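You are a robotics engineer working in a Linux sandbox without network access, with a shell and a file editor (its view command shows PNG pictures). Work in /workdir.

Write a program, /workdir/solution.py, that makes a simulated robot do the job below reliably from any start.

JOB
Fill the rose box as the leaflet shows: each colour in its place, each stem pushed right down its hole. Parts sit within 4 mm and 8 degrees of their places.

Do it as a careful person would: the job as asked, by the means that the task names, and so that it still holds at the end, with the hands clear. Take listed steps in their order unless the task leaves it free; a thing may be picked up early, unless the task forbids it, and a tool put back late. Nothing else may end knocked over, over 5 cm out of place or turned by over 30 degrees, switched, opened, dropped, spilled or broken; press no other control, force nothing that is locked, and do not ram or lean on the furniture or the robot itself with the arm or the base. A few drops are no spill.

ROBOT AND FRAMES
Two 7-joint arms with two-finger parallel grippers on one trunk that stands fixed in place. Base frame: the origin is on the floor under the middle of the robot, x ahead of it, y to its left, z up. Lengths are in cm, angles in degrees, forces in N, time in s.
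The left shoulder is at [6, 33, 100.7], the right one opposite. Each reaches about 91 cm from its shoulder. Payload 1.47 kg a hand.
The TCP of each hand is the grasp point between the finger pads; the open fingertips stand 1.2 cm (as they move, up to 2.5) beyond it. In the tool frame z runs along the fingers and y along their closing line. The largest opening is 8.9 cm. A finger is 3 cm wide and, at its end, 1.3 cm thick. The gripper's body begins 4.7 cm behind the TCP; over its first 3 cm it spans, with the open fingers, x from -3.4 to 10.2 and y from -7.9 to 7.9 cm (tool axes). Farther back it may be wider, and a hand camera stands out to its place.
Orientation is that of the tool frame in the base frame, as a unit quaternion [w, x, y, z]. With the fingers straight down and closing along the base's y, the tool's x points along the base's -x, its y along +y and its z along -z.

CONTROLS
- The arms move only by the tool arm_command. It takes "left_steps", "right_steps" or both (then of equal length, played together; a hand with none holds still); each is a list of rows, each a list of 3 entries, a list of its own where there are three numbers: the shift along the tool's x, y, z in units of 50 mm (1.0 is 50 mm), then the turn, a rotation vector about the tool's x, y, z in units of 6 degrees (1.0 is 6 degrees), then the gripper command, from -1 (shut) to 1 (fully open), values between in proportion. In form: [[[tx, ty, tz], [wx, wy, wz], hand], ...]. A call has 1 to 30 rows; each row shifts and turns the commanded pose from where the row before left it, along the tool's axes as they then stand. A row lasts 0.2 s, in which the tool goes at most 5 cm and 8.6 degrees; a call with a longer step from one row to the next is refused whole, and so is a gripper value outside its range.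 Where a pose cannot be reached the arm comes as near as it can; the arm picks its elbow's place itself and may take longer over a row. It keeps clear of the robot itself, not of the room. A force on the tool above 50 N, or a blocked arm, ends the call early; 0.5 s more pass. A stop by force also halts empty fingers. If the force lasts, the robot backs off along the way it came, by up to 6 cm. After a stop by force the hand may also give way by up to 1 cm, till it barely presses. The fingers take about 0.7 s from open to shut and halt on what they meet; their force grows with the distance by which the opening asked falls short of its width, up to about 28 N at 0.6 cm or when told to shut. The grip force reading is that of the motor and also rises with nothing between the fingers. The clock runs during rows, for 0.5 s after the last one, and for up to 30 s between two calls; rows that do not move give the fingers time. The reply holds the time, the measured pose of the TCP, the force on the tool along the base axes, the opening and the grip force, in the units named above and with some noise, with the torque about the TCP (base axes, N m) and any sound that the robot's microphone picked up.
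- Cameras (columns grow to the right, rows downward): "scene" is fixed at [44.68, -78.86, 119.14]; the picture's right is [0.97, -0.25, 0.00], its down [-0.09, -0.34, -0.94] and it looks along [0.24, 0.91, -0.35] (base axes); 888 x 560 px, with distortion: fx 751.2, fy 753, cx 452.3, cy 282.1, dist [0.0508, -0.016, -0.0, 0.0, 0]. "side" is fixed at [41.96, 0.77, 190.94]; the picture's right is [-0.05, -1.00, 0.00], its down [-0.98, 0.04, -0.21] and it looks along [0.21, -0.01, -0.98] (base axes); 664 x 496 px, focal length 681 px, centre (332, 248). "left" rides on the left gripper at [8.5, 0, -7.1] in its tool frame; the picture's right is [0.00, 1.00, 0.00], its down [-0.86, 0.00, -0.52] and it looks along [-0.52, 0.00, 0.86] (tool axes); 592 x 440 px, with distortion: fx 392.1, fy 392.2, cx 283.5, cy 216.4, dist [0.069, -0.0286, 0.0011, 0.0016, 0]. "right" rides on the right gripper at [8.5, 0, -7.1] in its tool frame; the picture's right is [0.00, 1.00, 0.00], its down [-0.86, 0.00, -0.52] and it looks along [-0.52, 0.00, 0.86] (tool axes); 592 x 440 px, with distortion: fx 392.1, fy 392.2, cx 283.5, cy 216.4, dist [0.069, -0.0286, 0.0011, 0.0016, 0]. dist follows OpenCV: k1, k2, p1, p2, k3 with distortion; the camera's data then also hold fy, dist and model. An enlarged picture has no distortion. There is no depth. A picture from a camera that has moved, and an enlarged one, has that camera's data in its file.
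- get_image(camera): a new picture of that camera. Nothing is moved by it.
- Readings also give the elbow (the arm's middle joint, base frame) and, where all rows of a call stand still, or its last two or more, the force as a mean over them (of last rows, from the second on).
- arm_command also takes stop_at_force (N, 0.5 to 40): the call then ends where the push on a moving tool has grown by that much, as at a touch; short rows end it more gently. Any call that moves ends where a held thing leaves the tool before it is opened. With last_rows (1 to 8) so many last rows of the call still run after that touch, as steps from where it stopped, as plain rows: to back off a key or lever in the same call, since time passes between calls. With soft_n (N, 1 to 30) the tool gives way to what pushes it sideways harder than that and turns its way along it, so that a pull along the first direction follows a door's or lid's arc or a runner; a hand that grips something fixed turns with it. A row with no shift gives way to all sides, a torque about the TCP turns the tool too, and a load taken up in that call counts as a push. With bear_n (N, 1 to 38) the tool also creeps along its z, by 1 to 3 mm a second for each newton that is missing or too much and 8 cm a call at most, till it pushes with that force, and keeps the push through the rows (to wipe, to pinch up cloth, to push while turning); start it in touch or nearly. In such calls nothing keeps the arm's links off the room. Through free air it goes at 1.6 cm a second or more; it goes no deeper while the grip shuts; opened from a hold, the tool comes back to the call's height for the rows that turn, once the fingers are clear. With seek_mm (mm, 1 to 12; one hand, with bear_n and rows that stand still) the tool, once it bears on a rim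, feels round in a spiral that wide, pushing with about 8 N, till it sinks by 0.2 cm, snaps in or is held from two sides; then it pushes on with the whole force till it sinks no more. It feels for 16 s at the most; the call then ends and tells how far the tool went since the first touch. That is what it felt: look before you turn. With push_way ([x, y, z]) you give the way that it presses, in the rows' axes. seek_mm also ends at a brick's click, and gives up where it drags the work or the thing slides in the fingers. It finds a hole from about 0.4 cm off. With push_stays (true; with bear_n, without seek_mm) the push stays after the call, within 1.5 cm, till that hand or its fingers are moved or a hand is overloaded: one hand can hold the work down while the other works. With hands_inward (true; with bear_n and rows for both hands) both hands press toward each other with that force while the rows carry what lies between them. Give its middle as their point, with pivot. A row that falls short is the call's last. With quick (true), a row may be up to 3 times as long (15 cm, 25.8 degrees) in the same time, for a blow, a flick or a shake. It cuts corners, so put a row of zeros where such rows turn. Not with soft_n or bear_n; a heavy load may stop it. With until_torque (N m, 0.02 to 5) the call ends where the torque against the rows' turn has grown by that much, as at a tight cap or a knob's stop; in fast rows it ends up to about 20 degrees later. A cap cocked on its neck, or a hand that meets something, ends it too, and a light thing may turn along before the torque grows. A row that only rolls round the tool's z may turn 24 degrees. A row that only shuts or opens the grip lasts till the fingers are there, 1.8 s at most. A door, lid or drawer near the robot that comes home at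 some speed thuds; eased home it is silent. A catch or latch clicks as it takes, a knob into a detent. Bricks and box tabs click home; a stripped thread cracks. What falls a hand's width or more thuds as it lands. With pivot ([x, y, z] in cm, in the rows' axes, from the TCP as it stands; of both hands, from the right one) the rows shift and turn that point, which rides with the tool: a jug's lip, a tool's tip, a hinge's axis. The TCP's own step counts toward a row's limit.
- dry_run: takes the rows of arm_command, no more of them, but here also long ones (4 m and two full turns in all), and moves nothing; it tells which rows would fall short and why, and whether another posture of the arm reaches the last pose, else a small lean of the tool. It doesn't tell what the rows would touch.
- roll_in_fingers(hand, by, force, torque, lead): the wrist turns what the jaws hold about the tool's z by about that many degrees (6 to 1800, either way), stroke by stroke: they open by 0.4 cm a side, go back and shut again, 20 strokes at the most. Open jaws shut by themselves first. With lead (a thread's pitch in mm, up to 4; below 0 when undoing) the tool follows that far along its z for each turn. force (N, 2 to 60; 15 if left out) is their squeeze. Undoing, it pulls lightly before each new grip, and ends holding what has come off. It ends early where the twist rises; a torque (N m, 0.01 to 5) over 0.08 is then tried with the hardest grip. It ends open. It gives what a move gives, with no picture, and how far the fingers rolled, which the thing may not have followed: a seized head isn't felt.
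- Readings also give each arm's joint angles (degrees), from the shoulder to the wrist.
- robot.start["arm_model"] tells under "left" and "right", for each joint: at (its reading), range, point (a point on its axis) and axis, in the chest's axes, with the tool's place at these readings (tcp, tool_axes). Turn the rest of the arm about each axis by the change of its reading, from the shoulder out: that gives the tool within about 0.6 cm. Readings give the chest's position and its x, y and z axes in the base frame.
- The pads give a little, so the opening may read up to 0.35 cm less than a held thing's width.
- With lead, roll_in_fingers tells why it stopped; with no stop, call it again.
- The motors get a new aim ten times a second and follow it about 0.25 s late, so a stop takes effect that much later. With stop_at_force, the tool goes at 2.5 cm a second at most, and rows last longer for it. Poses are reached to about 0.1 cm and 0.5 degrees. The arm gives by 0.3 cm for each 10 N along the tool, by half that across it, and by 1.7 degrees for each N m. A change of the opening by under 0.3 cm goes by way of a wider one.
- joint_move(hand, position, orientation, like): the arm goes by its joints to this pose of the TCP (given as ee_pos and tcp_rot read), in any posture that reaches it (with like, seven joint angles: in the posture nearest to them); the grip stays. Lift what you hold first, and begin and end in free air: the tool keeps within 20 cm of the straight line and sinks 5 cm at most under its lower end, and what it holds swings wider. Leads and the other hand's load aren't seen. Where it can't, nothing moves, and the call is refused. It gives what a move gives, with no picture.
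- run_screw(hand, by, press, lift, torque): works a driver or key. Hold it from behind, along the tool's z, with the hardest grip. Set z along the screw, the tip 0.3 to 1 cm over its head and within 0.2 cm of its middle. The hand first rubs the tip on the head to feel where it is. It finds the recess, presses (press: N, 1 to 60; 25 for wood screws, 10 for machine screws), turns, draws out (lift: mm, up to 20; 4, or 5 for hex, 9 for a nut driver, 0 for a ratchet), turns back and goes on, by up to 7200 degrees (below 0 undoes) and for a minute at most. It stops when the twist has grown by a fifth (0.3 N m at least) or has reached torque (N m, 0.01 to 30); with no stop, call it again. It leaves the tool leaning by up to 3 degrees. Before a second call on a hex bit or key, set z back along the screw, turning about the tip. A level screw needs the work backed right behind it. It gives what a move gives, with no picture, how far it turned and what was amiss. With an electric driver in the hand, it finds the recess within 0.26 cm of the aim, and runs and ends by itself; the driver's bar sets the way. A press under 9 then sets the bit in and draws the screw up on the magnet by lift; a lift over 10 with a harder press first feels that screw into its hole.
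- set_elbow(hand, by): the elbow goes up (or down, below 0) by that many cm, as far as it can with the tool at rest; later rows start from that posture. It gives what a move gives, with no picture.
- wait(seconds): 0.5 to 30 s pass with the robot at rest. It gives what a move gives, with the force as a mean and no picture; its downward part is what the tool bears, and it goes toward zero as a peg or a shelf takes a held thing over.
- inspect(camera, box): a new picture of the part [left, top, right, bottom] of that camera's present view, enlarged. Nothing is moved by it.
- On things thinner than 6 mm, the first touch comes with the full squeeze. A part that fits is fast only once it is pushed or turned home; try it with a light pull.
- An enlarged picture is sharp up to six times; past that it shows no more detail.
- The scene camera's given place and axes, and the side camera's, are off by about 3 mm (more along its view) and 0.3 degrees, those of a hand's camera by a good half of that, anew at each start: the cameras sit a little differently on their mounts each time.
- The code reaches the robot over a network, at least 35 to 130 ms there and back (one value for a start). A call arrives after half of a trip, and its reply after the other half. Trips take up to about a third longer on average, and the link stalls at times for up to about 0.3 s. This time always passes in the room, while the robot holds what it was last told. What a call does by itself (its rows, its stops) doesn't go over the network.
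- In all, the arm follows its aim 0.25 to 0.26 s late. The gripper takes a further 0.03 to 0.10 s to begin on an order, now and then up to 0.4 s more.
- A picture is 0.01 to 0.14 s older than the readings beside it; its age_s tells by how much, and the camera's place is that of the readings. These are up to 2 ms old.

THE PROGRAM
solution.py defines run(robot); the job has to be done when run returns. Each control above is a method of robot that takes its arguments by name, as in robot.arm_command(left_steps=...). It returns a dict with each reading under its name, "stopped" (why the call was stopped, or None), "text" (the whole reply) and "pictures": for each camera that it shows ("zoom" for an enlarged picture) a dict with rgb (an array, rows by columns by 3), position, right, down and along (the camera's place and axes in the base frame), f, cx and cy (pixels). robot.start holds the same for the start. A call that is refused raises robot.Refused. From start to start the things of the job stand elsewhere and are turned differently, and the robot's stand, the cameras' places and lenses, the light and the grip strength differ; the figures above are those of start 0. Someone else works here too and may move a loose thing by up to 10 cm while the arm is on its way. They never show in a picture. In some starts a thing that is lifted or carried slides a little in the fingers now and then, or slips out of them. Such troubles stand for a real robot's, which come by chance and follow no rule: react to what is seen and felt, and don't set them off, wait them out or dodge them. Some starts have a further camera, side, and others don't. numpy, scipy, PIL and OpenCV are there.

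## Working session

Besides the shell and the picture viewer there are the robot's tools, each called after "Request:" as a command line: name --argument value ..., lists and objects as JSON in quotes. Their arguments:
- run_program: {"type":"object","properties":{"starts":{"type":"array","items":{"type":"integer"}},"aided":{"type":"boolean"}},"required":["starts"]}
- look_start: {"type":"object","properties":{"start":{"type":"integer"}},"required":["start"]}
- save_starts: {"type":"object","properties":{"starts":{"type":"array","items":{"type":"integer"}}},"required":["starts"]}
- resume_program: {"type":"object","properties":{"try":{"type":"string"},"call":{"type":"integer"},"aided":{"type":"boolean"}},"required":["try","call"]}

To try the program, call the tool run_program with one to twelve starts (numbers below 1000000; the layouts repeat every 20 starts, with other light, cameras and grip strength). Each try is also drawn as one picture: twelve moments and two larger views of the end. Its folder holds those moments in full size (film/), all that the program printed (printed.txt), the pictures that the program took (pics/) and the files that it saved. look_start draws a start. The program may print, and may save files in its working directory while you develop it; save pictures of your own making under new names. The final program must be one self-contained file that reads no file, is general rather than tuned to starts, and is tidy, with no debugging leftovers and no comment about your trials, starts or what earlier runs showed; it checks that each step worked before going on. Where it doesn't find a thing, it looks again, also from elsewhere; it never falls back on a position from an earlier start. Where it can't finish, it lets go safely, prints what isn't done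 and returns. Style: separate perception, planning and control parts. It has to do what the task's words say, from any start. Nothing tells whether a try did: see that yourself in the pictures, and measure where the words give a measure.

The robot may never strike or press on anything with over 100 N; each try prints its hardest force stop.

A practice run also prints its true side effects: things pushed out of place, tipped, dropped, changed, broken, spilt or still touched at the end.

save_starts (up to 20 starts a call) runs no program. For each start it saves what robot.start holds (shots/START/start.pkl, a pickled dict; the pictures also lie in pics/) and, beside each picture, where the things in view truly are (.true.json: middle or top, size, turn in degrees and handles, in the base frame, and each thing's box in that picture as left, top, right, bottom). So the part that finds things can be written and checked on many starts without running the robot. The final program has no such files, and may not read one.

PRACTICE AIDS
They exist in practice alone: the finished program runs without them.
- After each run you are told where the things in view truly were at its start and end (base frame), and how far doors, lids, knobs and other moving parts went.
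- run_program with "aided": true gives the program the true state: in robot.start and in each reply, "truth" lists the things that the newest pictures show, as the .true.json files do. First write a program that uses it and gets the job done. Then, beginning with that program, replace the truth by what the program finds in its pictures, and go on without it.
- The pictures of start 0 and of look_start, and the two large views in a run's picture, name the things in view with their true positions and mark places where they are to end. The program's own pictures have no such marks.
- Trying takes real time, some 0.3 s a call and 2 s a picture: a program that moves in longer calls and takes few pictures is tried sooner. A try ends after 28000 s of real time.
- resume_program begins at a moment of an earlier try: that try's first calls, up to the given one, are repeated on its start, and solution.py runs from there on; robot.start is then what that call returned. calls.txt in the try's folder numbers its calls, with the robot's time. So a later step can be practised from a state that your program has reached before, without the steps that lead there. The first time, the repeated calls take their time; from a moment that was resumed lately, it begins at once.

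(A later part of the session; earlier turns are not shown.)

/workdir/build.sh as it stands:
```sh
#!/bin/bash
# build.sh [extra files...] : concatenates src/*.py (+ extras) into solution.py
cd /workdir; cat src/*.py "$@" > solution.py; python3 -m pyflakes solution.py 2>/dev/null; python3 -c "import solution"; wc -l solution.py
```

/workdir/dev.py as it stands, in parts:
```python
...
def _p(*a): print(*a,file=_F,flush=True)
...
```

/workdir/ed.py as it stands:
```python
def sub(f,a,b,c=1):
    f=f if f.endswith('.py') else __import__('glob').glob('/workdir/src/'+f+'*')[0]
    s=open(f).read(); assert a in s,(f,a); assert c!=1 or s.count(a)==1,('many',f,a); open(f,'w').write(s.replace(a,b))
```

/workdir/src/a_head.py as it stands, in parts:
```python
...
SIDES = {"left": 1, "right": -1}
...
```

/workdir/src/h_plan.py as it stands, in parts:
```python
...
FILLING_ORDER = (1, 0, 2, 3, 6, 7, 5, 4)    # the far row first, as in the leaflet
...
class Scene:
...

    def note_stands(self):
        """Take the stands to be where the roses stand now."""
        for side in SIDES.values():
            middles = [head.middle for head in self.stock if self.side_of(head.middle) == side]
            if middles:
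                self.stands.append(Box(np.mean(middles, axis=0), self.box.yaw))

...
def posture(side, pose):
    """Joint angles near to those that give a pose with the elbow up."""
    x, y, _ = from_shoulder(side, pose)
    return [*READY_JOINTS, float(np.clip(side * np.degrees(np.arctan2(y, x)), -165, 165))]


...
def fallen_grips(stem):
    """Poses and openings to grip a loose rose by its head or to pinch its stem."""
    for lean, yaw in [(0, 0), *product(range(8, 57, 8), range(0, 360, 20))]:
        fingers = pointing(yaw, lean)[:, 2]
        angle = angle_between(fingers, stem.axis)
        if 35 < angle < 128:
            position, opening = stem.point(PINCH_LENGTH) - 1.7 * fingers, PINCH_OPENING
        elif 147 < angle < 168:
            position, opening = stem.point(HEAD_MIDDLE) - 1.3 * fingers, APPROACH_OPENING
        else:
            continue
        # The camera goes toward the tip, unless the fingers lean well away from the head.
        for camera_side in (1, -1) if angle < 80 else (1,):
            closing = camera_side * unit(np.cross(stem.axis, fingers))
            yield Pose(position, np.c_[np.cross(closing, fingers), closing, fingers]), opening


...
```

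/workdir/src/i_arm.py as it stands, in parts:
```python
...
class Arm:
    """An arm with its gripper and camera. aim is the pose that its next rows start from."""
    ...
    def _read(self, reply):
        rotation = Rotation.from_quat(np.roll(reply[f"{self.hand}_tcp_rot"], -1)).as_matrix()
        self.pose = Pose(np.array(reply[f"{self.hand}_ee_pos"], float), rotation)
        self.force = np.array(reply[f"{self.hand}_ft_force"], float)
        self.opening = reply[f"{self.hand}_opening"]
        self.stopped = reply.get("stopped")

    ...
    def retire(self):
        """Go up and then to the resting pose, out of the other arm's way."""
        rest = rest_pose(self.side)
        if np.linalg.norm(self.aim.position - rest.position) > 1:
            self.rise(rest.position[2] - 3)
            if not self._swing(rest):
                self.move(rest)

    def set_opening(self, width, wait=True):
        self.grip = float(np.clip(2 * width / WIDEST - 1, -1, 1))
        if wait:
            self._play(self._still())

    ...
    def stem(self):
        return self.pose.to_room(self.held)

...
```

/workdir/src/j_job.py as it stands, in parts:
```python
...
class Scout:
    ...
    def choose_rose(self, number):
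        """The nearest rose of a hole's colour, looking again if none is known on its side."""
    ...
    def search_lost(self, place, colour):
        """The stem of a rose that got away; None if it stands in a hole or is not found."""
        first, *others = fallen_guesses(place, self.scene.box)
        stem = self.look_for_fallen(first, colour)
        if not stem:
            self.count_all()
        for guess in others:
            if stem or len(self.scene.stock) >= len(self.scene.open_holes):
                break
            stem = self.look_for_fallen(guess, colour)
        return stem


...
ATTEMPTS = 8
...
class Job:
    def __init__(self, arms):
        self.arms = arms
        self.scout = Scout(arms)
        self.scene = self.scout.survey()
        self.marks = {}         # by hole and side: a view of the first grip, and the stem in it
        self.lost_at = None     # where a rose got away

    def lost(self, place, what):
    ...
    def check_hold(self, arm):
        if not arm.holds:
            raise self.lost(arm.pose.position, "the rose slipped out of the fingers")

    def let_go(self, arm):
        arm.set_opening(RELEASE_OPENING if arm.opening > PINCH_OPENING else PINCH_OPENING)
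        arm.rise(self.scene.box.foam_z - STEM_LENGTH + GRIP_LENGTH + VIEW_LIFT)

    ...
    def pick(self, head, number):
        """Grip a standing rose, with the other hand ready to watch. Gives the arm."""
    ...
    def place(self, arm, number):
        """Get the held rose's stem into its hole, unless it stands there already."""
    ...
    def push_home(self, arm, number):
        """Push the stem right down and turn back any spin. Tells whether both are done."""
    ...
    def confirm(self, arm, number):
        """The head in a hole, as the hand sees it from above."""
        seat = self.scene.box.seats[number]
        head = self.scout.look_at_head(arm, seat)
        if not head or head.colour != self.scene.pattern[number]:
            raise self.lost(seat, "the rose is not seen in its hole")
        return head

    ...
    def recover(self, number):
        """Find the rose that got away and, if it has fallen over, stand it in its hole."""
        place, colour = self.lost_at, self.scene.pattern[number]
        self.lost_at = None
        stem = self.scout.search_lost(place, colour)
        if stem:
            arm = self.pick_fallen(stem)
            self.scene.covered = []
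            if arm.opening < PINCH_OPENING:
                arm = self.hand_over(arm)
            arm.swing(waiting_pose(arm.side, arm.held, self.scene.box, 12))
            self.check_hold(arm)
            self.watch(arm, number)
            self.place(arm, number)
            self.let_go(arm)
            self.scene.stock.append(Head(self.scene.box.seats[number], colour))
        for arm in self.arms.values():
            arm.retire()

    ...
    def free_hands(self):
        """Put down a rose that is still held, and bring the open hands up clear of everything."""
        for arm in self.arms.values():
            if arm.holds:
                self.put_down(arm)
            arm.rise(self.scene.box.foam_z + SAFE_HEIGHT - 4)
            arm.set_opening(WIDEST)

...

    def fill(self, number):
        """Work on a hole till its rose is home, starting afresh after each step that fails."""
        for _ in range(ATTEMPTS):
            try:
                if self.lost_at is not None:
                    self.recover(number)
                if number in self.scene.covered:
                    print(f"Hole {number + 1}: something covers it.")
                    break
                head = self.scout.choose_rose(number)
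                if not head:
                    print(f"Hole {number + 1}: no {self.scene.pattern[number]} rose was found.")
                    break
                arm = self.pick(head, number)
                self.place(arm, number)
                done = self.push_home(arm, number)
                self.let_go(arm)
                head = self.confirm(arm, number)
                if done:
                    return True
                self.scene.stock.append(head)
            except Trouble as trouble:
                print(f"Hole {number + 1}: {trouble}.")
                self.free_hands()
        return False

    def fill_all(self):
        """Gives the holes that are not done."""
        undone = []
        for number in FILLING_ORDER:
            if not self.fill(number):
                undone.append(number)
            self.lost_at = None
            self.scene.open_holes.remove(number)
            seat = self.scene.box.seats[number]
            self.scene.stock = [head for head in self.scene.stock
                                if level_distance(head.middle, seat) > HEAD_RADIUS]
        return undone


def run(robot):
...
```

```bash
cd /workdir && python3 - <<'E'
from ed import sub
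sub('h_','if 35 < angle < 128:','if 7 < angle < 128:')
sub('h_','''    def note_stands(self):''','''    def lacks(self, colour):
        """Whether fewer roses of a colour stand ready than the open holes need."""
        needed = sum(self.pattern[number] == colour for number in self.open_holes)
        return sum(head.colour == colour for head in self.stock) < needed

    def note_stands(self):''')
sub('j_','if stem or len(self.scene.stock) >= len(self.scene.open_holes):','if stem or not self.scene.lacks(colour):')
sub('j_','''        self.lost_at = None     # where a rose got away
''','''        self.lost_at = None     # where the rose in work got away
        self.last_seen = {}     # by colour: where to look again for one that was not fetched back
''')
sub('j_','''        stem = self.scout.search_lost(place, colour)
        if stem:
''','''        stem = self.scout.search_lost(place, colour)
        self.last_seen[colour] = stem.tip if stem else place
        if stem:
''')
s=open('src/j_job.py').read(); i=s.index('    def fill(self, number):')
s=s[:i]+'''    def fill(self, number):
        """Work on a hole till its rose is home, starting afresh after each step that fails."""
        colour = self.scene.pattern[number]
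        self.lost_at = self.last_seen.get(colour) if self.scene.lacks(colour) else None
        for _ in range(ATTEMPTS):
            try:
                if self.lost_at is not None:
                    self.recover(number)
                if number in self.scene.covered:
                    print(f"Hole {number + 1}: something covers it.")
                    break
                head = self.scout.choose_rose(number)
                if not head:
                    print(f"Hole {number + 1}: no {colour} rose was found.")
                    break
                arm = self.pick(head, number)
                self.place(arm, number)
                done = self.push_home(arm, number)
                self.let_go(arm)
                head = self.confirm(arm, number)
                if done:
                    return True
                self.scene.stock.append(head)
            except Trouble as trouble:
                print(f"Hole {number + 1}: {trouble}.")
                self.free_hands()
        return False

    def fill_all(self):
        """Fill the holes in their order, then try once more those that failed."""
        for number in 2 * FILLING_ORDER:
            if number in self.scene.open_holes and self.fill(number):
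                self.scene.open_holes.remove(number)


def run(robot):
    arms = {side: Arm(robot, hand) for hand, side in SIDES.items()}
    job = None
    try:
        job = Job(arms)
        job.fill_all()
    except Trouble as trouble:
        print(f"Given up: {trouble}.")
    for arm in arms.values():
        arm.retire()
    undone = job.scene.open_holes if job else FILLING_ORDER
    if undone:
        print("Not done: holes", ", ".join(str(number + 1) for number in sorted(undone)))
    else:
        print("The box is filled.")
'''
open('src/j_job.py','w').write(s)
E
grep -n "stock" src/j_job.py
```

```text
76:        scene.stock = ([head for head in scene.stock if not beside_box(head)]
82:        scene.stock, scene.covered = [], []
92:                        scene.stock.append(head)
105:                heads = [head for head in scene.stock if head.colour == scene.pattern[number]
178:        scene.stock = [other for other in scene.stock if other is not head]
346:            self.scene.stock.append(Head(self.scene.box.seats[number], colour))
396:                self.scene.stock.append(head)
```

```bash
cd /workdir && python3 - <<'E'
from ed import sub
sub('i_','''        self.stopped = reply.get("stopped")

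    def _play(self, rows, **options):
        self._read(self.robot.arm_command(**{f"{self.hand}_steps": rows}, **options))
''','''        self.stopped = bool(reply.get("stopped"))

    def _call(self, control, **arguments):
        try:
            self._read(control(**arguments))
        except self.robot.Refused:
            self.stopped = True

    def _play(self, rows, **options):
        self._call(self.robot.arm_command, **{f"{self.hand}_steps": rows}, **options)
''')
sub('i_','''        try:
            self._read(self.robot.joint_move(
                hand=self.hand, position=goal.position.tolist(), orientation=quaternion.tolist(),
                like=posture(self.side, goal)))
        except self.robot.Refused:
            return False
''','''        self._call(self.robot.joint_move, hand=self.hand, position=goal.position.tolist(),
                   orientation=quaternion.tolist(), like=posture(self.side, goal))
''')
E
cat > x3.py <<'E'

# deliberate drops while lifting, carrying or hovering
_D={'rng':None,'todo':None,'mode':None}
_bring=Job.bring_over
def _bring2(self,arm,number):
    if _D['rng'] is None:
        _D['rng']=np.random.default_rng(int(abs(arm.robot.start['left_ee_pos'][0])*1000+arm.robot.start['pictures']['left']['f']*10)+SEED)
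        _D['todo']=set(_D['rng'].choice(8,NDROP,replace=False))
    _D['mode']=_D['rng'].choice(['carry','carry','carry','lift','hover']) if number in _D['todo'] else None
    if _D['mode']: print('drop',number+1,_D['mode'])
    _D['todo'].discard(number)
    _bring(self,arm,number)
    if _D['mode']=='hover':
        _D['mode']=None
        arm.set_opening(5.8); arm.set_opening(0); _p('DROPPED'); self.check_hold(arm)
Job.bring_over=_bring2
def _before(robot,name,k):
    if name!='arm_command' or _D['mode'] not in('carry','lift'): return
    key='left_steps' if 'left_steps' in k else 'right_steps'
    rows=k[key]
    level=np.hypot(*(_S['job'].arms[SIDES[key[:-6]]].aim.rotation@rows[0][0])[:2])>.2
    if rows[0][2]!=-1 or len(rows)<3 or level!=(_D['mode']=='carry'): return
    r=_D['rng'].integers(0,len(rows)-1) if level else len(rows)-_D['rng'].integers(1,3)
    for row in rows[r:]: row[2]=0.3
    del rows[r+3:]
    _D['mode']=None
    return key
SEED=1; NDROP=3
E
./build.sh dev.py x3.py
```

```text
1597 solution.py
```

Request:
run_program --starts '[6,9,4,11]' --aided true

```text
start 6: the program ran to its end; ended at 636 s after 517 calls; force stops 0; side effects: none; picture: runs/023_start6/film.png
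truly, at the start (base frame, cm): rose box middle [64.8, 0.2, 78.3], turned -90.0 degrees; red rose middle [60.8, -27.3, 79.7], turned -90.0 degrees; pink rose middle [60.8, 20.2, 79.7], turned -90.0 degrees; white rose middle [68.8, 20.2, 79.7], turned -90.0 degrees; pink rose middle [68.8, -19.8, 79.7], turned -90.0 degrees; pink rose middle [68.8, 27.7, 79.7], turned -90.0 degrees; white rose middle [60.8, -19.8, 79.7], turned -90.0 degrees; pink rose middle [68.8, -27.3, 79.7], turned -90.0 degrees; red rose middle [60.8, 27.7, 79.7], turned -90.0 degrees
truly, at the end (base frame, cm): rose box middle [64.8, 0.2, 78.3], turned -90.0 degrees; red rose middle [61.6, -9.4, 80.5], turned -90.0 degrees; pink rose middle [68.1, 3.4, 80.5], turned -90.0 degrees; white rose middle [61.6, 3.5, 80.5], turned -90.0 degrees; pink rose middle [84.6, -24.9, 75.8], turned 98.0 degrees; pink rose middle [61.7, 9.8, 80.5], turned -90.0 degrees; white rose middle [68.1, -3.0, 80.5], turned -90.0 degrees; pink rose middle [68.0, -9.4, 80.5], turned -90.0 degrees; red rose middle [68.1, 9.9, 80.5], turned -95.0 degrees; flower stand middle [64.8, 23.9, 77.5], turned -90.0 degrees; flower stand middle [64.7, -23.5, 77.5], turned -90.0 degrees; rose box project board middle [64.8, 0.2, 74.4], turned -90.0 degrees
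drop 1 lift
Hole 1: the rose slipped out of the fingers.
drop 4 carry
Hole 4: the rose slipped out of the fingers.
Hole 4: the pink rose could not be gripped.
Hole 4: the pink rose could not be gripped.
Hole 4: the fallen rose is out of the fingers' reach.
Hole 7: the fallen rose is out of the fingers' reach.
Hole 7: the pink rose is no longer where it stood.
Hole 7: the fallen rose is out of the fingers' reach.
Hole 7: the pink rose is no longer where it stood.
Hole 7: the fallen rose is out of the fingers' reach.
Hole 7: the pink rose is no longer where it stood.
Hole 7: the fallen rose is out of the fingers' reach.
Hole 7: the pink rose is no longer where it stood.
Hole 5: the fallen rose is out of the fingers' reach.
Hole 7: the fallen rose is out of the fingers' reach.
Hole 7: the pink rose is no longer where it stood.
Hole 7: the fallen rose is out of the fingers' reach.
Hole 7: the pink rose is no longer where it stood.
Hole 7: the fallen rose is out of the fingers' reach.
Hole 7: the pink rose is no longer where it stood.
Hole 7: the fallen rose is out of the fingers' reach.
Hole 7: the pink rose is no longer where it stood.
Not done: holes 7

start 9: the program ran to its end; ended at 1348 s after 978 calls; force stops 0; side effects: none; picture: runs/023_start9/film.png
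truly, at the start (base frame, cm): rose box middle [70.5, 0.1, 78.3], turned -94.0 degrees; red rose middle [64.8, -27.1, 79.7], turned -94.0 degrees; pink rose middle [67.8, 20.3, 79.7], turned -94.0 degrees; white rose middle [75.8, 19.8, 79.7], turned -94.0 degrees; pink rose middle [73.2, -20.2, 79.7], turned -94.0 degrees; pink rose middle [76.3, 27.2, 79.7], turned -94.0 degrees; white rose middle [65.2, -19.6, 79.7], turned -94.0 degrees; pink rose middle [72.7, -27.6, 79.7], turned -94.0 degrees; red rose middle [68.3, 27.8, 79.7], turned -94.0 degrees; flower stand middle [72.0, 23.8, 77.5], turned -94.0 degrees
truly, at the end (base frame, cm): rose box middle [70.6, 0.1, 78.3], turned -94.0 degrees; red rose middle [66.8, -9.3, 80.5], turned -93.0 degrees; pink rose middle [74.1, 3.1, 80.5], turned -93.0 degrees; white rose middle [67.7, 3.5, 80.5], turned -92.0 degrees; pink rose middle [82.7, -57.6, 75.8], turned 38.0 degrees; pink rose middle [67.2, -2.9, 80.5], turned -94.0 degrees; white rose middle [73.7, -3.3, 80.5], turned -94.0 degrees; pink rose middle [73.2, -9.7, 80.5], turned -93.0 degrees; red rose middle [74.5, 9.5, 80.5], turned -94.0 degrees; flower stand middle [69.0, -23.6, 77.5], turned -93.0 degrees; flower stand middle [72.1, 23.8, 77.5], turned -93.0 degrees
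drop 1 lift
Hole 1: the rose slipped out of the fingers.
drop 4 hover
Hole 4: the rose slipped out of the fingers.
drop 6 hover
Hole 6: the rose slipped out of the fingers.
Hole 5: no pink rose was found.
Hole 5: the fallen rose could not be gripped.
Hole 5: the fallen rose is out of the fingers' reach.
Hole 5: no pink rose was found.
Not done: holes 5

start 4: the program ran to its end; ended at 662 s after 510 calls; force stops 0; side effects: none; picture: runs/023_start4/film.png
truly, at the start (base frame, cm): rose box middle [67.4, -1.1, 78.3], turned -90.0 degrees; red rose middle [63.3, -28.6, 79.7], turned -90.0 degrees; pink rose middle [63.5, 18.9, 79.7], turned -90.0 degrees; white rose middle [71.5, 18.9, 79.7], turned -90.0 degrees; pink rose middle [71.3, -21.1, 79.7], turned -90.0 degrees; pink rose middle [71.5, 26.4, 79.7], turned -90.0 degrees; white rose middle [63.3, -21.1, 79.7], turned -90.0 degrees; pink rose middle [71.3, -28.6, 79.7], turned -90.0 degrees; red rose middle [63.5, 26.4, 79.7], turned -90.0 degrees; flower stand middle [67.5, 22.7, 77.5], turned -90.0 degrees; rose box project board middle [67.4, -1.1, 74.4], turned -90.0 degrees
truly, at the end (base frame, cm): rose box middle [67.4, -1.1, 78.3], turned -90.0 degrees; red rose middle [64.2, -10.6, 80.5], turned -90.0 degrees; pink rose middle [70.6, -10.7, 80.5], turned -98.0 degrees; white rose middle [64.3, 2.1, 80.5], turned -89.0 degrees; pink rose middle [64.3, -4.3, 80.5], turned -90.0 degrees; pink rose middle [70.7, 2.1, 80.5], turned -90.0 degrees; white rose middle [70.7, -4.3, 80.5], turned -90.0 degrees; pink rose middle [64.3, 8.6, 80.5], turned -90.0 degrees; red rose middle [70.7, 8.5, 80.5], turned -90.0 degrees; flower stand middle [67.3, -24.8, 77.5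], turned -90.0 degrees; flower stand middle [67.5, 22.6, 77.5], turned -90.0 degrees; rose box project board middle [67.4, -1.1, 74.4], turned -90.0 degrees
drop 2 carry
Hole 2: the rose slipped out of the fingers.
drop 3 carry
Hole 3: the rose slipped out of the fingers.
drop 6 hover
Hole 6: the rose slipped out of the fingers.
The box is filled.

start 11: the program ran to its end; ended at 378 s after 310 calls; force stops 0; side effects: none; picture: runs/023_start11/film.png
truly, at the start (base frame, cm): rose box middle [69.6, 0.2, 78.3], turned -86.0 degrees; red rose middle [67.7, -27.6, 79.7], turned -86.0 degrees; pink rose middle [64.1, 19.8, 79.7], turned -86.0 degrees; white rose middle [72.1, 20.4, 79.7], turned -86.0 degrees; pink rose middle [75.1, -19.5, 79.7], turned -86.0 degrees; pink rose middle [71.5, 27.9, 79.7], turned -86.0 degrees; white rose middle [67.1, -20.1, 79.7], turned -86.0 degrees; pink rose middle [75.6, -27.0, 79.7], turned -86.0 degrees; red rose middle [63.5, 27.3, 79.7], turned -86.0 degrees
truly, at the end (base frame, cm): rose box middle [69.6, 0.2, 78.3], turned -86.0 degrees; red rose middle [67.2, -9.6, 80.5], turned -90.0 degrees; pink rose middle [72.6, 3.6, 80.5], turned -86.0 degrees; white rose middle [66.2, 3.1, 80.5], turned -83.0 degrees; pink rose middle [73.6, -9.2, 80.5], turned -86.0 degrees; pink rose middle [65.7, 9.5, 80.5], turned -85.0 degrees; white rose middle [73.1, -2.8, 80.5], turned -86.0 degrees; pink rose middle [66.6, -3.3, 80.5], turned -86.0 degrees; red rose middle [72.1, 10.0, 80.5], turned -86.0 degrees; flower stand middle [67.8, 23.8, 77.5], turned -86.0 degrees; flower stand middle [71.3, -23.6, 77.5], turned -85.0 degrees
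drop 8 carry
Hole 8: the rose slipped out of the fingers.
drop 6 carry
Hole 6: the rose slipped out of the fingers.
drop 5 carry
Hole 5: the rose slipped out of the fingers.
The box is filled.
```

```bash
cd /workdir && ls && wc -l src/*.py && cat build.sh && cat src/a_head.py src/b_view.py src/c_box.py src/d_heads.py
```

```text
ba.py
build.sh
cal.pkl
cands.pkl
col.py
data.py
dd.py
dev.py
ed.py
explore1.py
explore2.py
explore3.py
explore4.py
fallen.pkl
geo.py
heads.pkl
lib.py
mont.py
pics
proto.py
r0.pkl
r1.pkl
rec.sh
runs
shots
solution.py
src
src_v1
st.pkl
stands.pkl
start0
stats.py
summ.py
summ2.py
t1.py
t10.py
t11.py
t12.py
t13.py
t14.py
t15.py
t16.py
t17.py
t18.py
t19.py
t2.py
t20.py
t21.py
t22.py
t23.py
t24.py
t3.py
t4.py
t5.py
t6.py
t7.py
t8.py
t9.py
v1.py
x1.py
x2.py
x3.py
x4.py
x5.py
  156 src/a_head.py
  110 src/b_view.py
  130 src/c_box.py
   89 src/d_heads.py
   47 src/e_leaflet.py
   60 src/f_stem.py
   23 src/g_spin.py
   71 src/g_tfallen.py
  248 src/h_plan.py
  136 src/i_arm.py
  423 src/j_job.py
 1493 total
#!/bin/bash
# build.sh [extra files...] : concatenates src/*.py (+ extras) into solution.py
cd /workdir; cat src/*.py "$@" > solution.py; python3 -m pyflakes solution.py 2>/dev/null; python3 -c "import solution"; wc -l solution.py
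"""Fill the rose box as its leaflet shows.

Each hand takes the roses from the stand on its own side. While one hand holds a rose over
its hole, the camera of the other looks on from the side, so that the stem is measured in two
views just before it goes in. Lengths are in cm and in the base frame, angles in degrees.
"""
from collections import Counter
from copy import copy
from dataclasses import dataclass, field
from functools import cached_property
from itertools import product

import cv2
import numpy as np
from scipy.optimize import least_squares
from scipy.spatial.transform import Rotation

# --------------------------------------------------------------------------------------------
# Dimensions of the kit
# --------------------------------------------------------------------------------------------

ROWS, COLUMNS = 2, 4            # holes are numbered as the leaflet reads: far row first
PITCH = 6.4
BOX_HALF = np.array([7.0, 13.4])
FOAM_HALF = BOX_HALF - 0.3
STAND_HALF = np.array([5.6, 5.4])
GAP = 4.9                       # between the box and a stand
RIM_HEIGHT = 0.8                # heights are measured from the foam's top
STAND_HEIGHT = -0.8
STAND_TIP_HEIGHT = -5.8
BOARD_HEIGHT = -6.2
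TABLE_HEIGHT = -7.0

ROSE_LENGTH = 9.0
STEM_LENGTH = 5.0
STEM_RADIUS = 0.25
HEAD_RADIUS = 2.25
HEAD_MIDDLE = 7.5               # from the stem's tip

UP = np.array([0.0, 0.0, 1.0])
SIDES = {"left": 1, "right": -1}


# --------------------------------------------------------------------------------------------
# Geometry
# --------------------------------------------------------------------------------------------

def unit(vector):
    vector = np.asarray(vector, float)
    return vector / np.linalg.norm(vector, axis=-1, keepdims=True)


def heading(degrees):
    return np.array([np.cos(np.radians(degrees)), np.sin(np.radians(degrees)), 0.0])


def turn(axis, degrees):
    return Rotation.from_rotvec(unit(axis) * np.radians(degrees)).as_matrix()


def turn_between(start, end):
    """The shortest rotation that takes one direction to another."""
    return Rotation.align_vectors([end], [start])[0].as_matrix()


def angle_between(a, b):
    return np.degrees(np.arccos(np.clip(unit(a) @ unit(b), -1, 1)))


def level_distance(a, b):
    return np.linalg.norm((np.asarray(a) - b)[..., :2], axis=-1)


def at_height(point, z):
    return np.array([point[0], point[1], z])


def ramp(value, zero, one):
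    return np.clip((value - zero) / (one - zero), 0, 1)


def circle(count):
    angles = np.arange(count) * 2 * np.pi / count
    return np.stack([np.cos(angles), np.sin(angles)], axis=-1)


def level_grid(middle, half, step):
    """Level points round a middle, as an array indexed by x and y."""
    offsets = np.arange(-round(half / step), round(half / step) + 1) * step
    return middle + np.stack(np.meshgrid(offsets, offsets, [0.0], indexing="ij"), -1)[:, :, 0]


@dataclass
class Pose:
    position: np.ndarray
    rotation: np.ndarray

    def raised(self, height):
        return Pose(self.position + height * UP, self.rotation)

    def at_height(self, z):
        return Pose(at_height(self.position, z), self.rotation)

    def backed(self, distance):
        return Pose(self.position - distance * self.rotation[:, 2], self.rotation)

    def to_room(self, stem):
        return Stem(self.rotation @ stem.tip + self.position, self.rotation @ stem.axis)

    def to_tool(self, stem):
        return Stem((stem.tip - self.position) @ self.rotation, stem.axis @ self.rotation)


@dataclass
class Box:
    middle: np.ndarray          # of the foam's top
    yaw: float

    @property
    def foam_z(self):
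        return self.middle[2]

    @property
    def holes(self):
        steps = [((ROWS - 1) / 2 - row, (COLUMNS - 1) / 2 - column, 0)
                 for row, column in product(range(ROWS), range(COLUMNS))]
        return self.middle + PITCH * np.array(steps) @ turn(UP, self.yaw).T

    @property
    def seats(self):
        """The middles of the heads once their stems are home."""
        return self.holes + (HEAD_MIDDLE - STEM_LENGTH) * UP

    def local(self, points):
        return (points - self.middle) @ turn(UP, self.yaw)

    def covers(self, points, half=BOX_HALF):
        return (np.abs(self.local(points)[..., :2]) <= half).all(axis=-1)


@dataclass
class Head:
    middle: np.ndarray
    colour: str
    score: float = 1.0


@dataclass
class Stem:
    tip: np.ndarray
    axis: np.ndarray            # from the tip to the head

    def point(self, length):
        return self.tip + np.multiply.outer(length, self.axis)


# --------------------------------------------------------------------------------------------
# Perception: pictures
# --------------------------------------------------------------------------------------------

class View:
    """A picture with its camera model and colour maps that do not depend on the light.

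    mount is the camera's own offset (cm) and rotation (radians) from its stated place.
    """

    def __init__(self, picture, mount=np.zeros(6), white=None):
        self.picture = picture
        self.rgb = np.asarray(picture["rgb"])
        stated = Rotation.from_matrix([picture["right"], picture["down"], picture["along"]])
        self.position = picture["position"] + mount[:3] @ stated.as_matrix()
        self.axes = (Rotation.from_rotvec(mount[3:]) * stated).as_matrix()
        self.focal = np.array([picture["f"], picture.get("fy", picture["f"])], float)
        self.centre = np.array([picture["cx"], picture["cy"]], float) - 0.5
        self.distortion = np.array(picture.get("dist", np.zeros(5)), float)
        self._white = white

    def project(self, points):
        local = (np.asarray(points) - self.position) @ self.axes.T
        depth = np.where(local[..., 2] > 1, local[..., 2], np.nan)
        x, y = local[..., 0] / depth, local[..., 1] / depth
        k1, k2, p1, p2, k3 = self.distortion
        r2 = np.minimum(x * x + y * y, 1.5)
        gain = 1 + r2 * (k1 + r2 * (k2 + r2 * k3))
        bent = np.stack([x * gain + 2 * p1 * x * y + p2 * (r2 + 2 * x * x),
                         y * gain + 2 * p2 * x * y + p1 * (r2 + 2 * y * y)], axis=-1)
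        return bent * self.focal + self.centre

    def rays(self, pixels):
        flat = (np.reshape(pixels, (-1, 1, 2)) - self.centre) / self.focal
        straight = cv2.undistortPoints(flat, np.eye(3), self.distortion)[:, 0]
        return unit(np.c_[straight, np.ones(len(straight))] @ self.axes)

    def on_level(self, pixels, z):
        if not len(pixels):
            return np.zeros((0, 3))
        rays = self.rays(pixels)
        return self.position + rays * (z - self.position[2]) / rays[:, 2:]

    def across(self, points):
        """Two directions square to the line of sight at each point."""
        sight = unit(points - self.position)
        right = unit(np.cross(self.axes[1], sight))
        return right, np.cross(sight, right)

    def sample(self, image, points):
        """The image's values at points of the room; NaN outside the picture."""
        return read_pixels(image, self.project(points))

    @cached_property
    def white(self):
        """The colour of the bright, neutral things in view, unless it was given."""
        if self._white is not None:
            return self._white
        colours = cv2.blur(self.rgb, (4, 4))[::4, ::4].reshape(-1, 3) + 1.0
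        tint = np.log(colours[:, 0] * colours[:, 2] / colours[:, 1] ** 2)
        plain = colours[(colours.min(1) > 0.6 * colours.max(1)) & (np.abs(tint) < 0.15)]
        if len(plain) < 100:
            return np.full(3, colours.mean())
        bright = plain[plain.sum(1) > 0.7 * np.percentile(plain.sum(1), 90)]
        unclipped = bright[bright.max(1) < 252]
        return np.median(unclipped if len(unclipped) > 50 else bright, axis=0)

    @cached_property
    def balanced(self):
        smooth = cv2.GaussianBlur(self.rgb.astype(np.float32), (0, 0), 0.8)
        return ((smooth + 1.5) / self.white).astype(np.float32)

    @cached_property
    def tones(self):
        return tones_of(self.balanced)

    @cached_property
    def light(self):
        return np.ascontiguousarray(self.tones[..., 2])

    @cached_property
    def leaf(self):
        """How much each pixel has the deep green of a stem, from 0 to 1."""
        return ramp(self.tones[..., 0], -0.4, -1.2).astype(np.float32)

    @cached_property
    def foam(self):
        magenta, warmth, light = np.moveaxis(self.tones, -1, 0)
        return ((magenta < -0.33) & (np.abs(warmth) < 0.3) & (light > -1.8)).astype(np.float32)


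def tones_of(balanced):
    """Magenta against green, red against blue, and lightness, each as a logarithm."""
    red, green, blue = np.moveaxis(np.log(balanced), -1, 0)
    return np.stack([red + blue - 2 * green, red - blue, np.max([red, green, blue], axis=0)], -1)


def read_pixels(image, pixels):
    flat = np.nan_to_num(np.reshape(pixels, (1, -1, 2)), nan=-9).astype(np.float32)
    parts = [cv2.remap(image, flat[:, start:start + 30000], None, cv2.INTER_LINEAR,
                       borderMode=cv2.BORDER_CONSTANT, borderValue=[np.nan] * 4)
             for start in range(0, flat.shape[1], 30000)]
    return np.concatenate(parts, axis=1).reshape(np.shape(pixels)[:-1] + image.shape[2:])


def seen_mean(values, axis=-1):
    """The mean of the values that are not NaN; zero where there is none."""
    return np.nansum(values, axis) / np.maximum(np.isfinite(values).sum(axis), 1)


# --------------------------------------------------------------------------------------------
# Perception: the box and the cameras' mounts
# --------------------------------------------------------------------------------------------

def find_holes(view):
    """The pixels of the empty holes: dark spots in a brass ring on the foam."""
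    size = int(view.focal[0] * 0.09) | 1
    depth = cv2.morphologyEx(view.light, cv2.MORPH_BLACKHAT, np.ones((size, size), np.uint8))
    count, labels, stats, _ = cv2.connectedComponentsWithStats((depth > 0.7).astype(np.uint8))
    holes = []
    for label in range(1, count):
        left, top, width, height, area = stats[label]
        if area < 4 or max(width, height) > size:
            continue
        spot = np.argwhere(labels[top:top + height, left:left + width] == label)[:, ::-1]
        spot += (left, top)
        weights = depth[spot[:, 1], spot[:, 0]] - 0.7
        middle = np.average(spot, axis=0, weights=np.minimum(weights, 0.5))
        spread, directions = np.linalg.eigh(np.cov(spot.T, bias=True) + np.eye(2) / 12)
        if area < 0.85 * 4 * np.pi * np.sqrt(spread.prod()):
            continue
        outline = (circle(24) * 2 * np.sqrt(spread)) @ directions.T
        magenta, warmth, shine = read_pixels(view.tones, middle + 1.9 * outline).T
        around = read_pixels(view.foam, middle + 4.2 * outline)
        yellow = (warmth > 0.25) & (magenta < 0.1) & (shine > -1.2)
        if np.mean(yellow | (shine > 0.1)) > 0.7 and yellow.mean() > 0.2 and seen_mean(around) > 0.5:
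            holes.append(middle)
    return np.reshape(holes, (-1, 2))


def foam_height(view):
    """The height at which the holes in view lie one pitch apart."""
    points = view.on_level(find_holes(view), view.position[2] - 1)
    if len(points) < 5:
        return None
    gaps = np.sort(np.linalg.norm(points[:, None] - points, axis=-1), axis=1)[:, 1]
    return view.position[2] - PITCH / np.median(gaps)


def match_holes(view, box, within):
    """The numbers of the box's holes that are seen near their places, and their pixels."""
    pixels = find_holes(view)
    gaps = level_distance(view.on_level(pixels, box.foam_z)[:, None], box.holes)
    close = gaps.min(axis=1) < within
    return gaps.argmin(axis=1)[close], pixels[close]


def fit_box(view, box, within=1.2):
    """The box shifted and turned on to the holes in view, or None if it isn't there."""
    numbers, pixels = match_holes(view, box, within)
    if not len(numbers) or len(numbers) < len(find_holes(view)) - 1:
        return None
    seen = view.on_level(pixels, box.foam_z)
    trust = (15 / np.linalg.norm(seen - view.position, axis=1, keepdims=True)) ** 2

    def shifted(change):
        return Box(box.middle + [*change[:2], 0], box.yaw + change[2])

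    def misfit(change):
        return np.r_[((shifted(change).holes[numbers] - seen) * trust).ravel(), 0.02 * change[2]]

    fitted = shifted(least_squares(misfit, np.zeros(3)).x)
    if level_distance(fitted.holes[numbers], seen).max() > 0.5:
        return None
    points, foam = foam_round(view, seen[0])
    beyond = foam & ~fitted.covers(points, BOX_HALF + 0.5)
    return fitted if beyond.sum() < 0.03 * foam.sum() else None


def anchored(view, box, number):
    """The view shifted so that it shows a hole exactly in its place; None if it isn't seen."""
    numbers, pixels = match_holes(view, box, 0.8)
    if number not in numbers:
        return None
    shifted = copy(view)
    seen = view.on_level(pixels[numbers == number], box.foam_z)[0]
    shifted.position = view.position + box.holes[number] - seen
    return shifted


def foam_round(view, hole, step=0.25):
    """A level grid round a hole, and which of its points show the foam that the hole is in."""
    points = level_grid(hole, 2 * BOX_HALF[1], step)
    green = (view.sample(view.foam, points) > 0.5).astype(np.uint8)
    _, labels = cv2.connectedComponents(cv2.morphologyEx(green, cv2.MORPH_OPEN, np.ones((7, 7))))
    beside = labels[(level_distance(points, hole) < 2.5) & (labels > 0)]
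    return points, labels == (np.bincount(beside).argmax() if len(beside) else -1)


def find_box(view, z):
    """The box, wherever it stands in a view of most of it that shows an empty hole."""
    seen = view.on_level(find_holes(view), z)
    if not len(seen):
        return None
    hole = seen[level_distance(seen, view.position).argmin()]
    points, foam = foam_round(view, hole)
    foam_points = points[foam][::3]
    if len(foam_points) < 100:
        return None
    candidates = []
    for yaw in np.arange(-90, 90, 1.0):
        for offset in Box(np.zeros(3), yaw).holes:
            box = Box(hole - offset, yaw)
            hits = np.mean(level_distance(seen[:, None], box.holes).min(axis=1) < 0.6)
            candidates.append((box.covers(foam_points, FOAM_HALF).mean() + 0.2 * hits, box))
    candidates.sort(key=lambda candidate: -candidate[0])
    best_score, best = candidates[0]
    rival = next(score for score, box in candidates if level_distance(box.middle, best.middle) > 3)
    return fit_box(view, best) if best_score - rival > 0.03 else None


def calibrate(views, box):
    """The box and each hand camera's mount that explain the holes in all views together.

    views is a list of (hand, view), taken with the cameras at their stated places.
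    """
    sightings = [(hand, view.picture, *match_holes(view, box, 1.2)) for hand, view in views]
    scales = np.tile([0.17] * 3 + [0.003] * 3, len(SIDES))

    def unpack(values):
        return Box(values[:3], values[3]), dict(zip(SIDES, (values[4:] * scales).reshape(-1, 6)))

    def misfit(values):
        trial, mounts = unpack(values)
        errors = [View(picture, mounts[hand]).project(trial.holes[numbers]) - pixels
                  for hand, picture, numbers, pixels in sightings]
        return np.r_[np.concatenate(errors).ravel() / 0.3, values[4:]]

    fit = least_squares(misfit, np.r_[box.middle, box.yaw, 0 * scales], loss="soft_l1")
    return unpack(fit.x)


# --------------------------------------------------------------------------------------------
# Perception: the roses' heads
# --------------------------------------------------------------------------------------------

DISC = np.concatenate([radius * circle(round(7 * radius + 2)) for radius in (0.4, 0.9, 1.4, 1.8)])
OUTER_PETALS = np.concatenate([radius * circle(16) for radius in (0.8, 1.3, 1.6, 1.9)])


def round_points(view, middles, offsets):
    """Points at offsets from each middle, as the camera sees a ball there."""
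    right, down = view.across(middles)
    return (middles[..., None, :] + offsets[:, :1] * right[..., None, :]
            + offsets[:, 1:] * down[..., None, :])


def petal_map(view):
    """How much each pixel looks like a petal of any colour, from 0 to 1."""
    magenta, warmth, light = np.moveaxis(view.tones, -1, 0)
    coloured = ramp(magenta, 0.15, 0.4) * ramp(warmth, 0.0, 0.2)
    pale = (ramp(light, -0.4, -0.7) * ramp(light, -2.45, -2.05) * ramp(magenta, -0.75, -0.5)
            * ramp(warmth, -0.12, 0.0) * ramp(warmth, 0.65, 0.5))
    return np.maximum(coloured, pale).astype(np.float32)


def head_scores(view, petals, middles):
    """How well a head fits at each middle: petals within its outline, something else beyond."""
    filled = np.nan_to_num(view.sample(petals, round_points(view, middles, OUTER_PETALS))).mean(-1)
    scores = np.zeros(filled.shape)
    likely = filled > 0.5
    if likely.any():
        inner, outer = (view.sample(view.tones,
                                    round_points(view, middles[likely], radius * circle(36)))
                        for radius in (HEAD_RADIUS - 0.45, HEAD_RADIUS + 0.25))
        change = np.linalg.norm((inner - outer) * [2.5, 2, 1], axis=-1)
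        scores[likely] = filled[likely] * np.nan_to_num(ramp(change, 0.2, 0.6), nan=0.5).mean(-1)
    return scores


def centre_head(view, petals, middle):
    """The middle moved, on its level, to the centre of the head's outline."""
    radii = np.arange(HEAD_RADIUS - 0.7, HEAD_RADIUS + 0.6, 0.04)
    spokes = circle(60)
    for _ in range(2):
        points = round_points(view, middle, (spokes[:, None] * radii[:, None]).reshape(-1, 2))
        points = points.reshape(len(spokes), len(radii), 3)
        tones, petal = view.sample(view.tones, points), view.sample(petals, points)
        steps = np.linalg.norm((tones[:, 4:] - tones[:, :-4]) * [1.5, 2, 1], axis=-1)
        steps = np.nan_to_num(steps * (0.3 + np.maximum(petal[:, :-4] - petal[:, 4:], 0)))
        edges = radii[2:-2][steps.argmax(axis=1)]
        clear = np.minimum(steps.max(axis=1) / 0.5, 1)

        def misfit(values):
            return clear * (edges - spokes @ values[:2] - values[2])

        fit = least_squares(lambda values: np.r_[misfit(values), values[2] - HEAD_RADIUS + 0.1],
                            [0, 0, HEAD_RADIUS], loss="cauchy", f_scale=0.15)
        centre = round_points(view, middle, fit.x[None, :2])
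        middle = view.on_level(view.project(centre), middle[2])[0]
    return middle


def colour_at(view, middle):
    colours = view.sample(view.balanced, round_points(view, middle, 0.9 * DISC))
    magenta, warmth, _ = tones_of(seen_mean(colours, axis=0) + 1e-6)
    return "white" if magenta < 0.18 else "red" if warmth > 0.93 else "pink"


def find_heads(view, around, reach, least=0.68):
    """The heads on the level of a point and within reach of it, the clearest first."""
    petals = petal_map(view)
    middles = level_grid(around, reach, 0.3).reshape(-1, 3)
    scores = head_scores(view, petals, middles)
    heads = []
    while scores.max() > least:
        middle = centre_head(view, petals, middles[scores.argmax()])
        heads.append(Head(middle, colour_at(view, middle), scores.max()))
        scores[level_distance(middles, middles[scores.argmax()]) < 1.8 * HEAD_RADIUS] = 0
    return heads


def seated_head(view, box, number):
    """The head of the rose that is down in a hole; None if the hole shows no such rose."""
    seat = box.seats[number]
    heads = find_heads(view, seat, 0.3, least=0.5)
    if heads and level_distance(heads[0].middle, seat) < 0.6:
        return Head(seat, heads[0].colour)
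    return None
```

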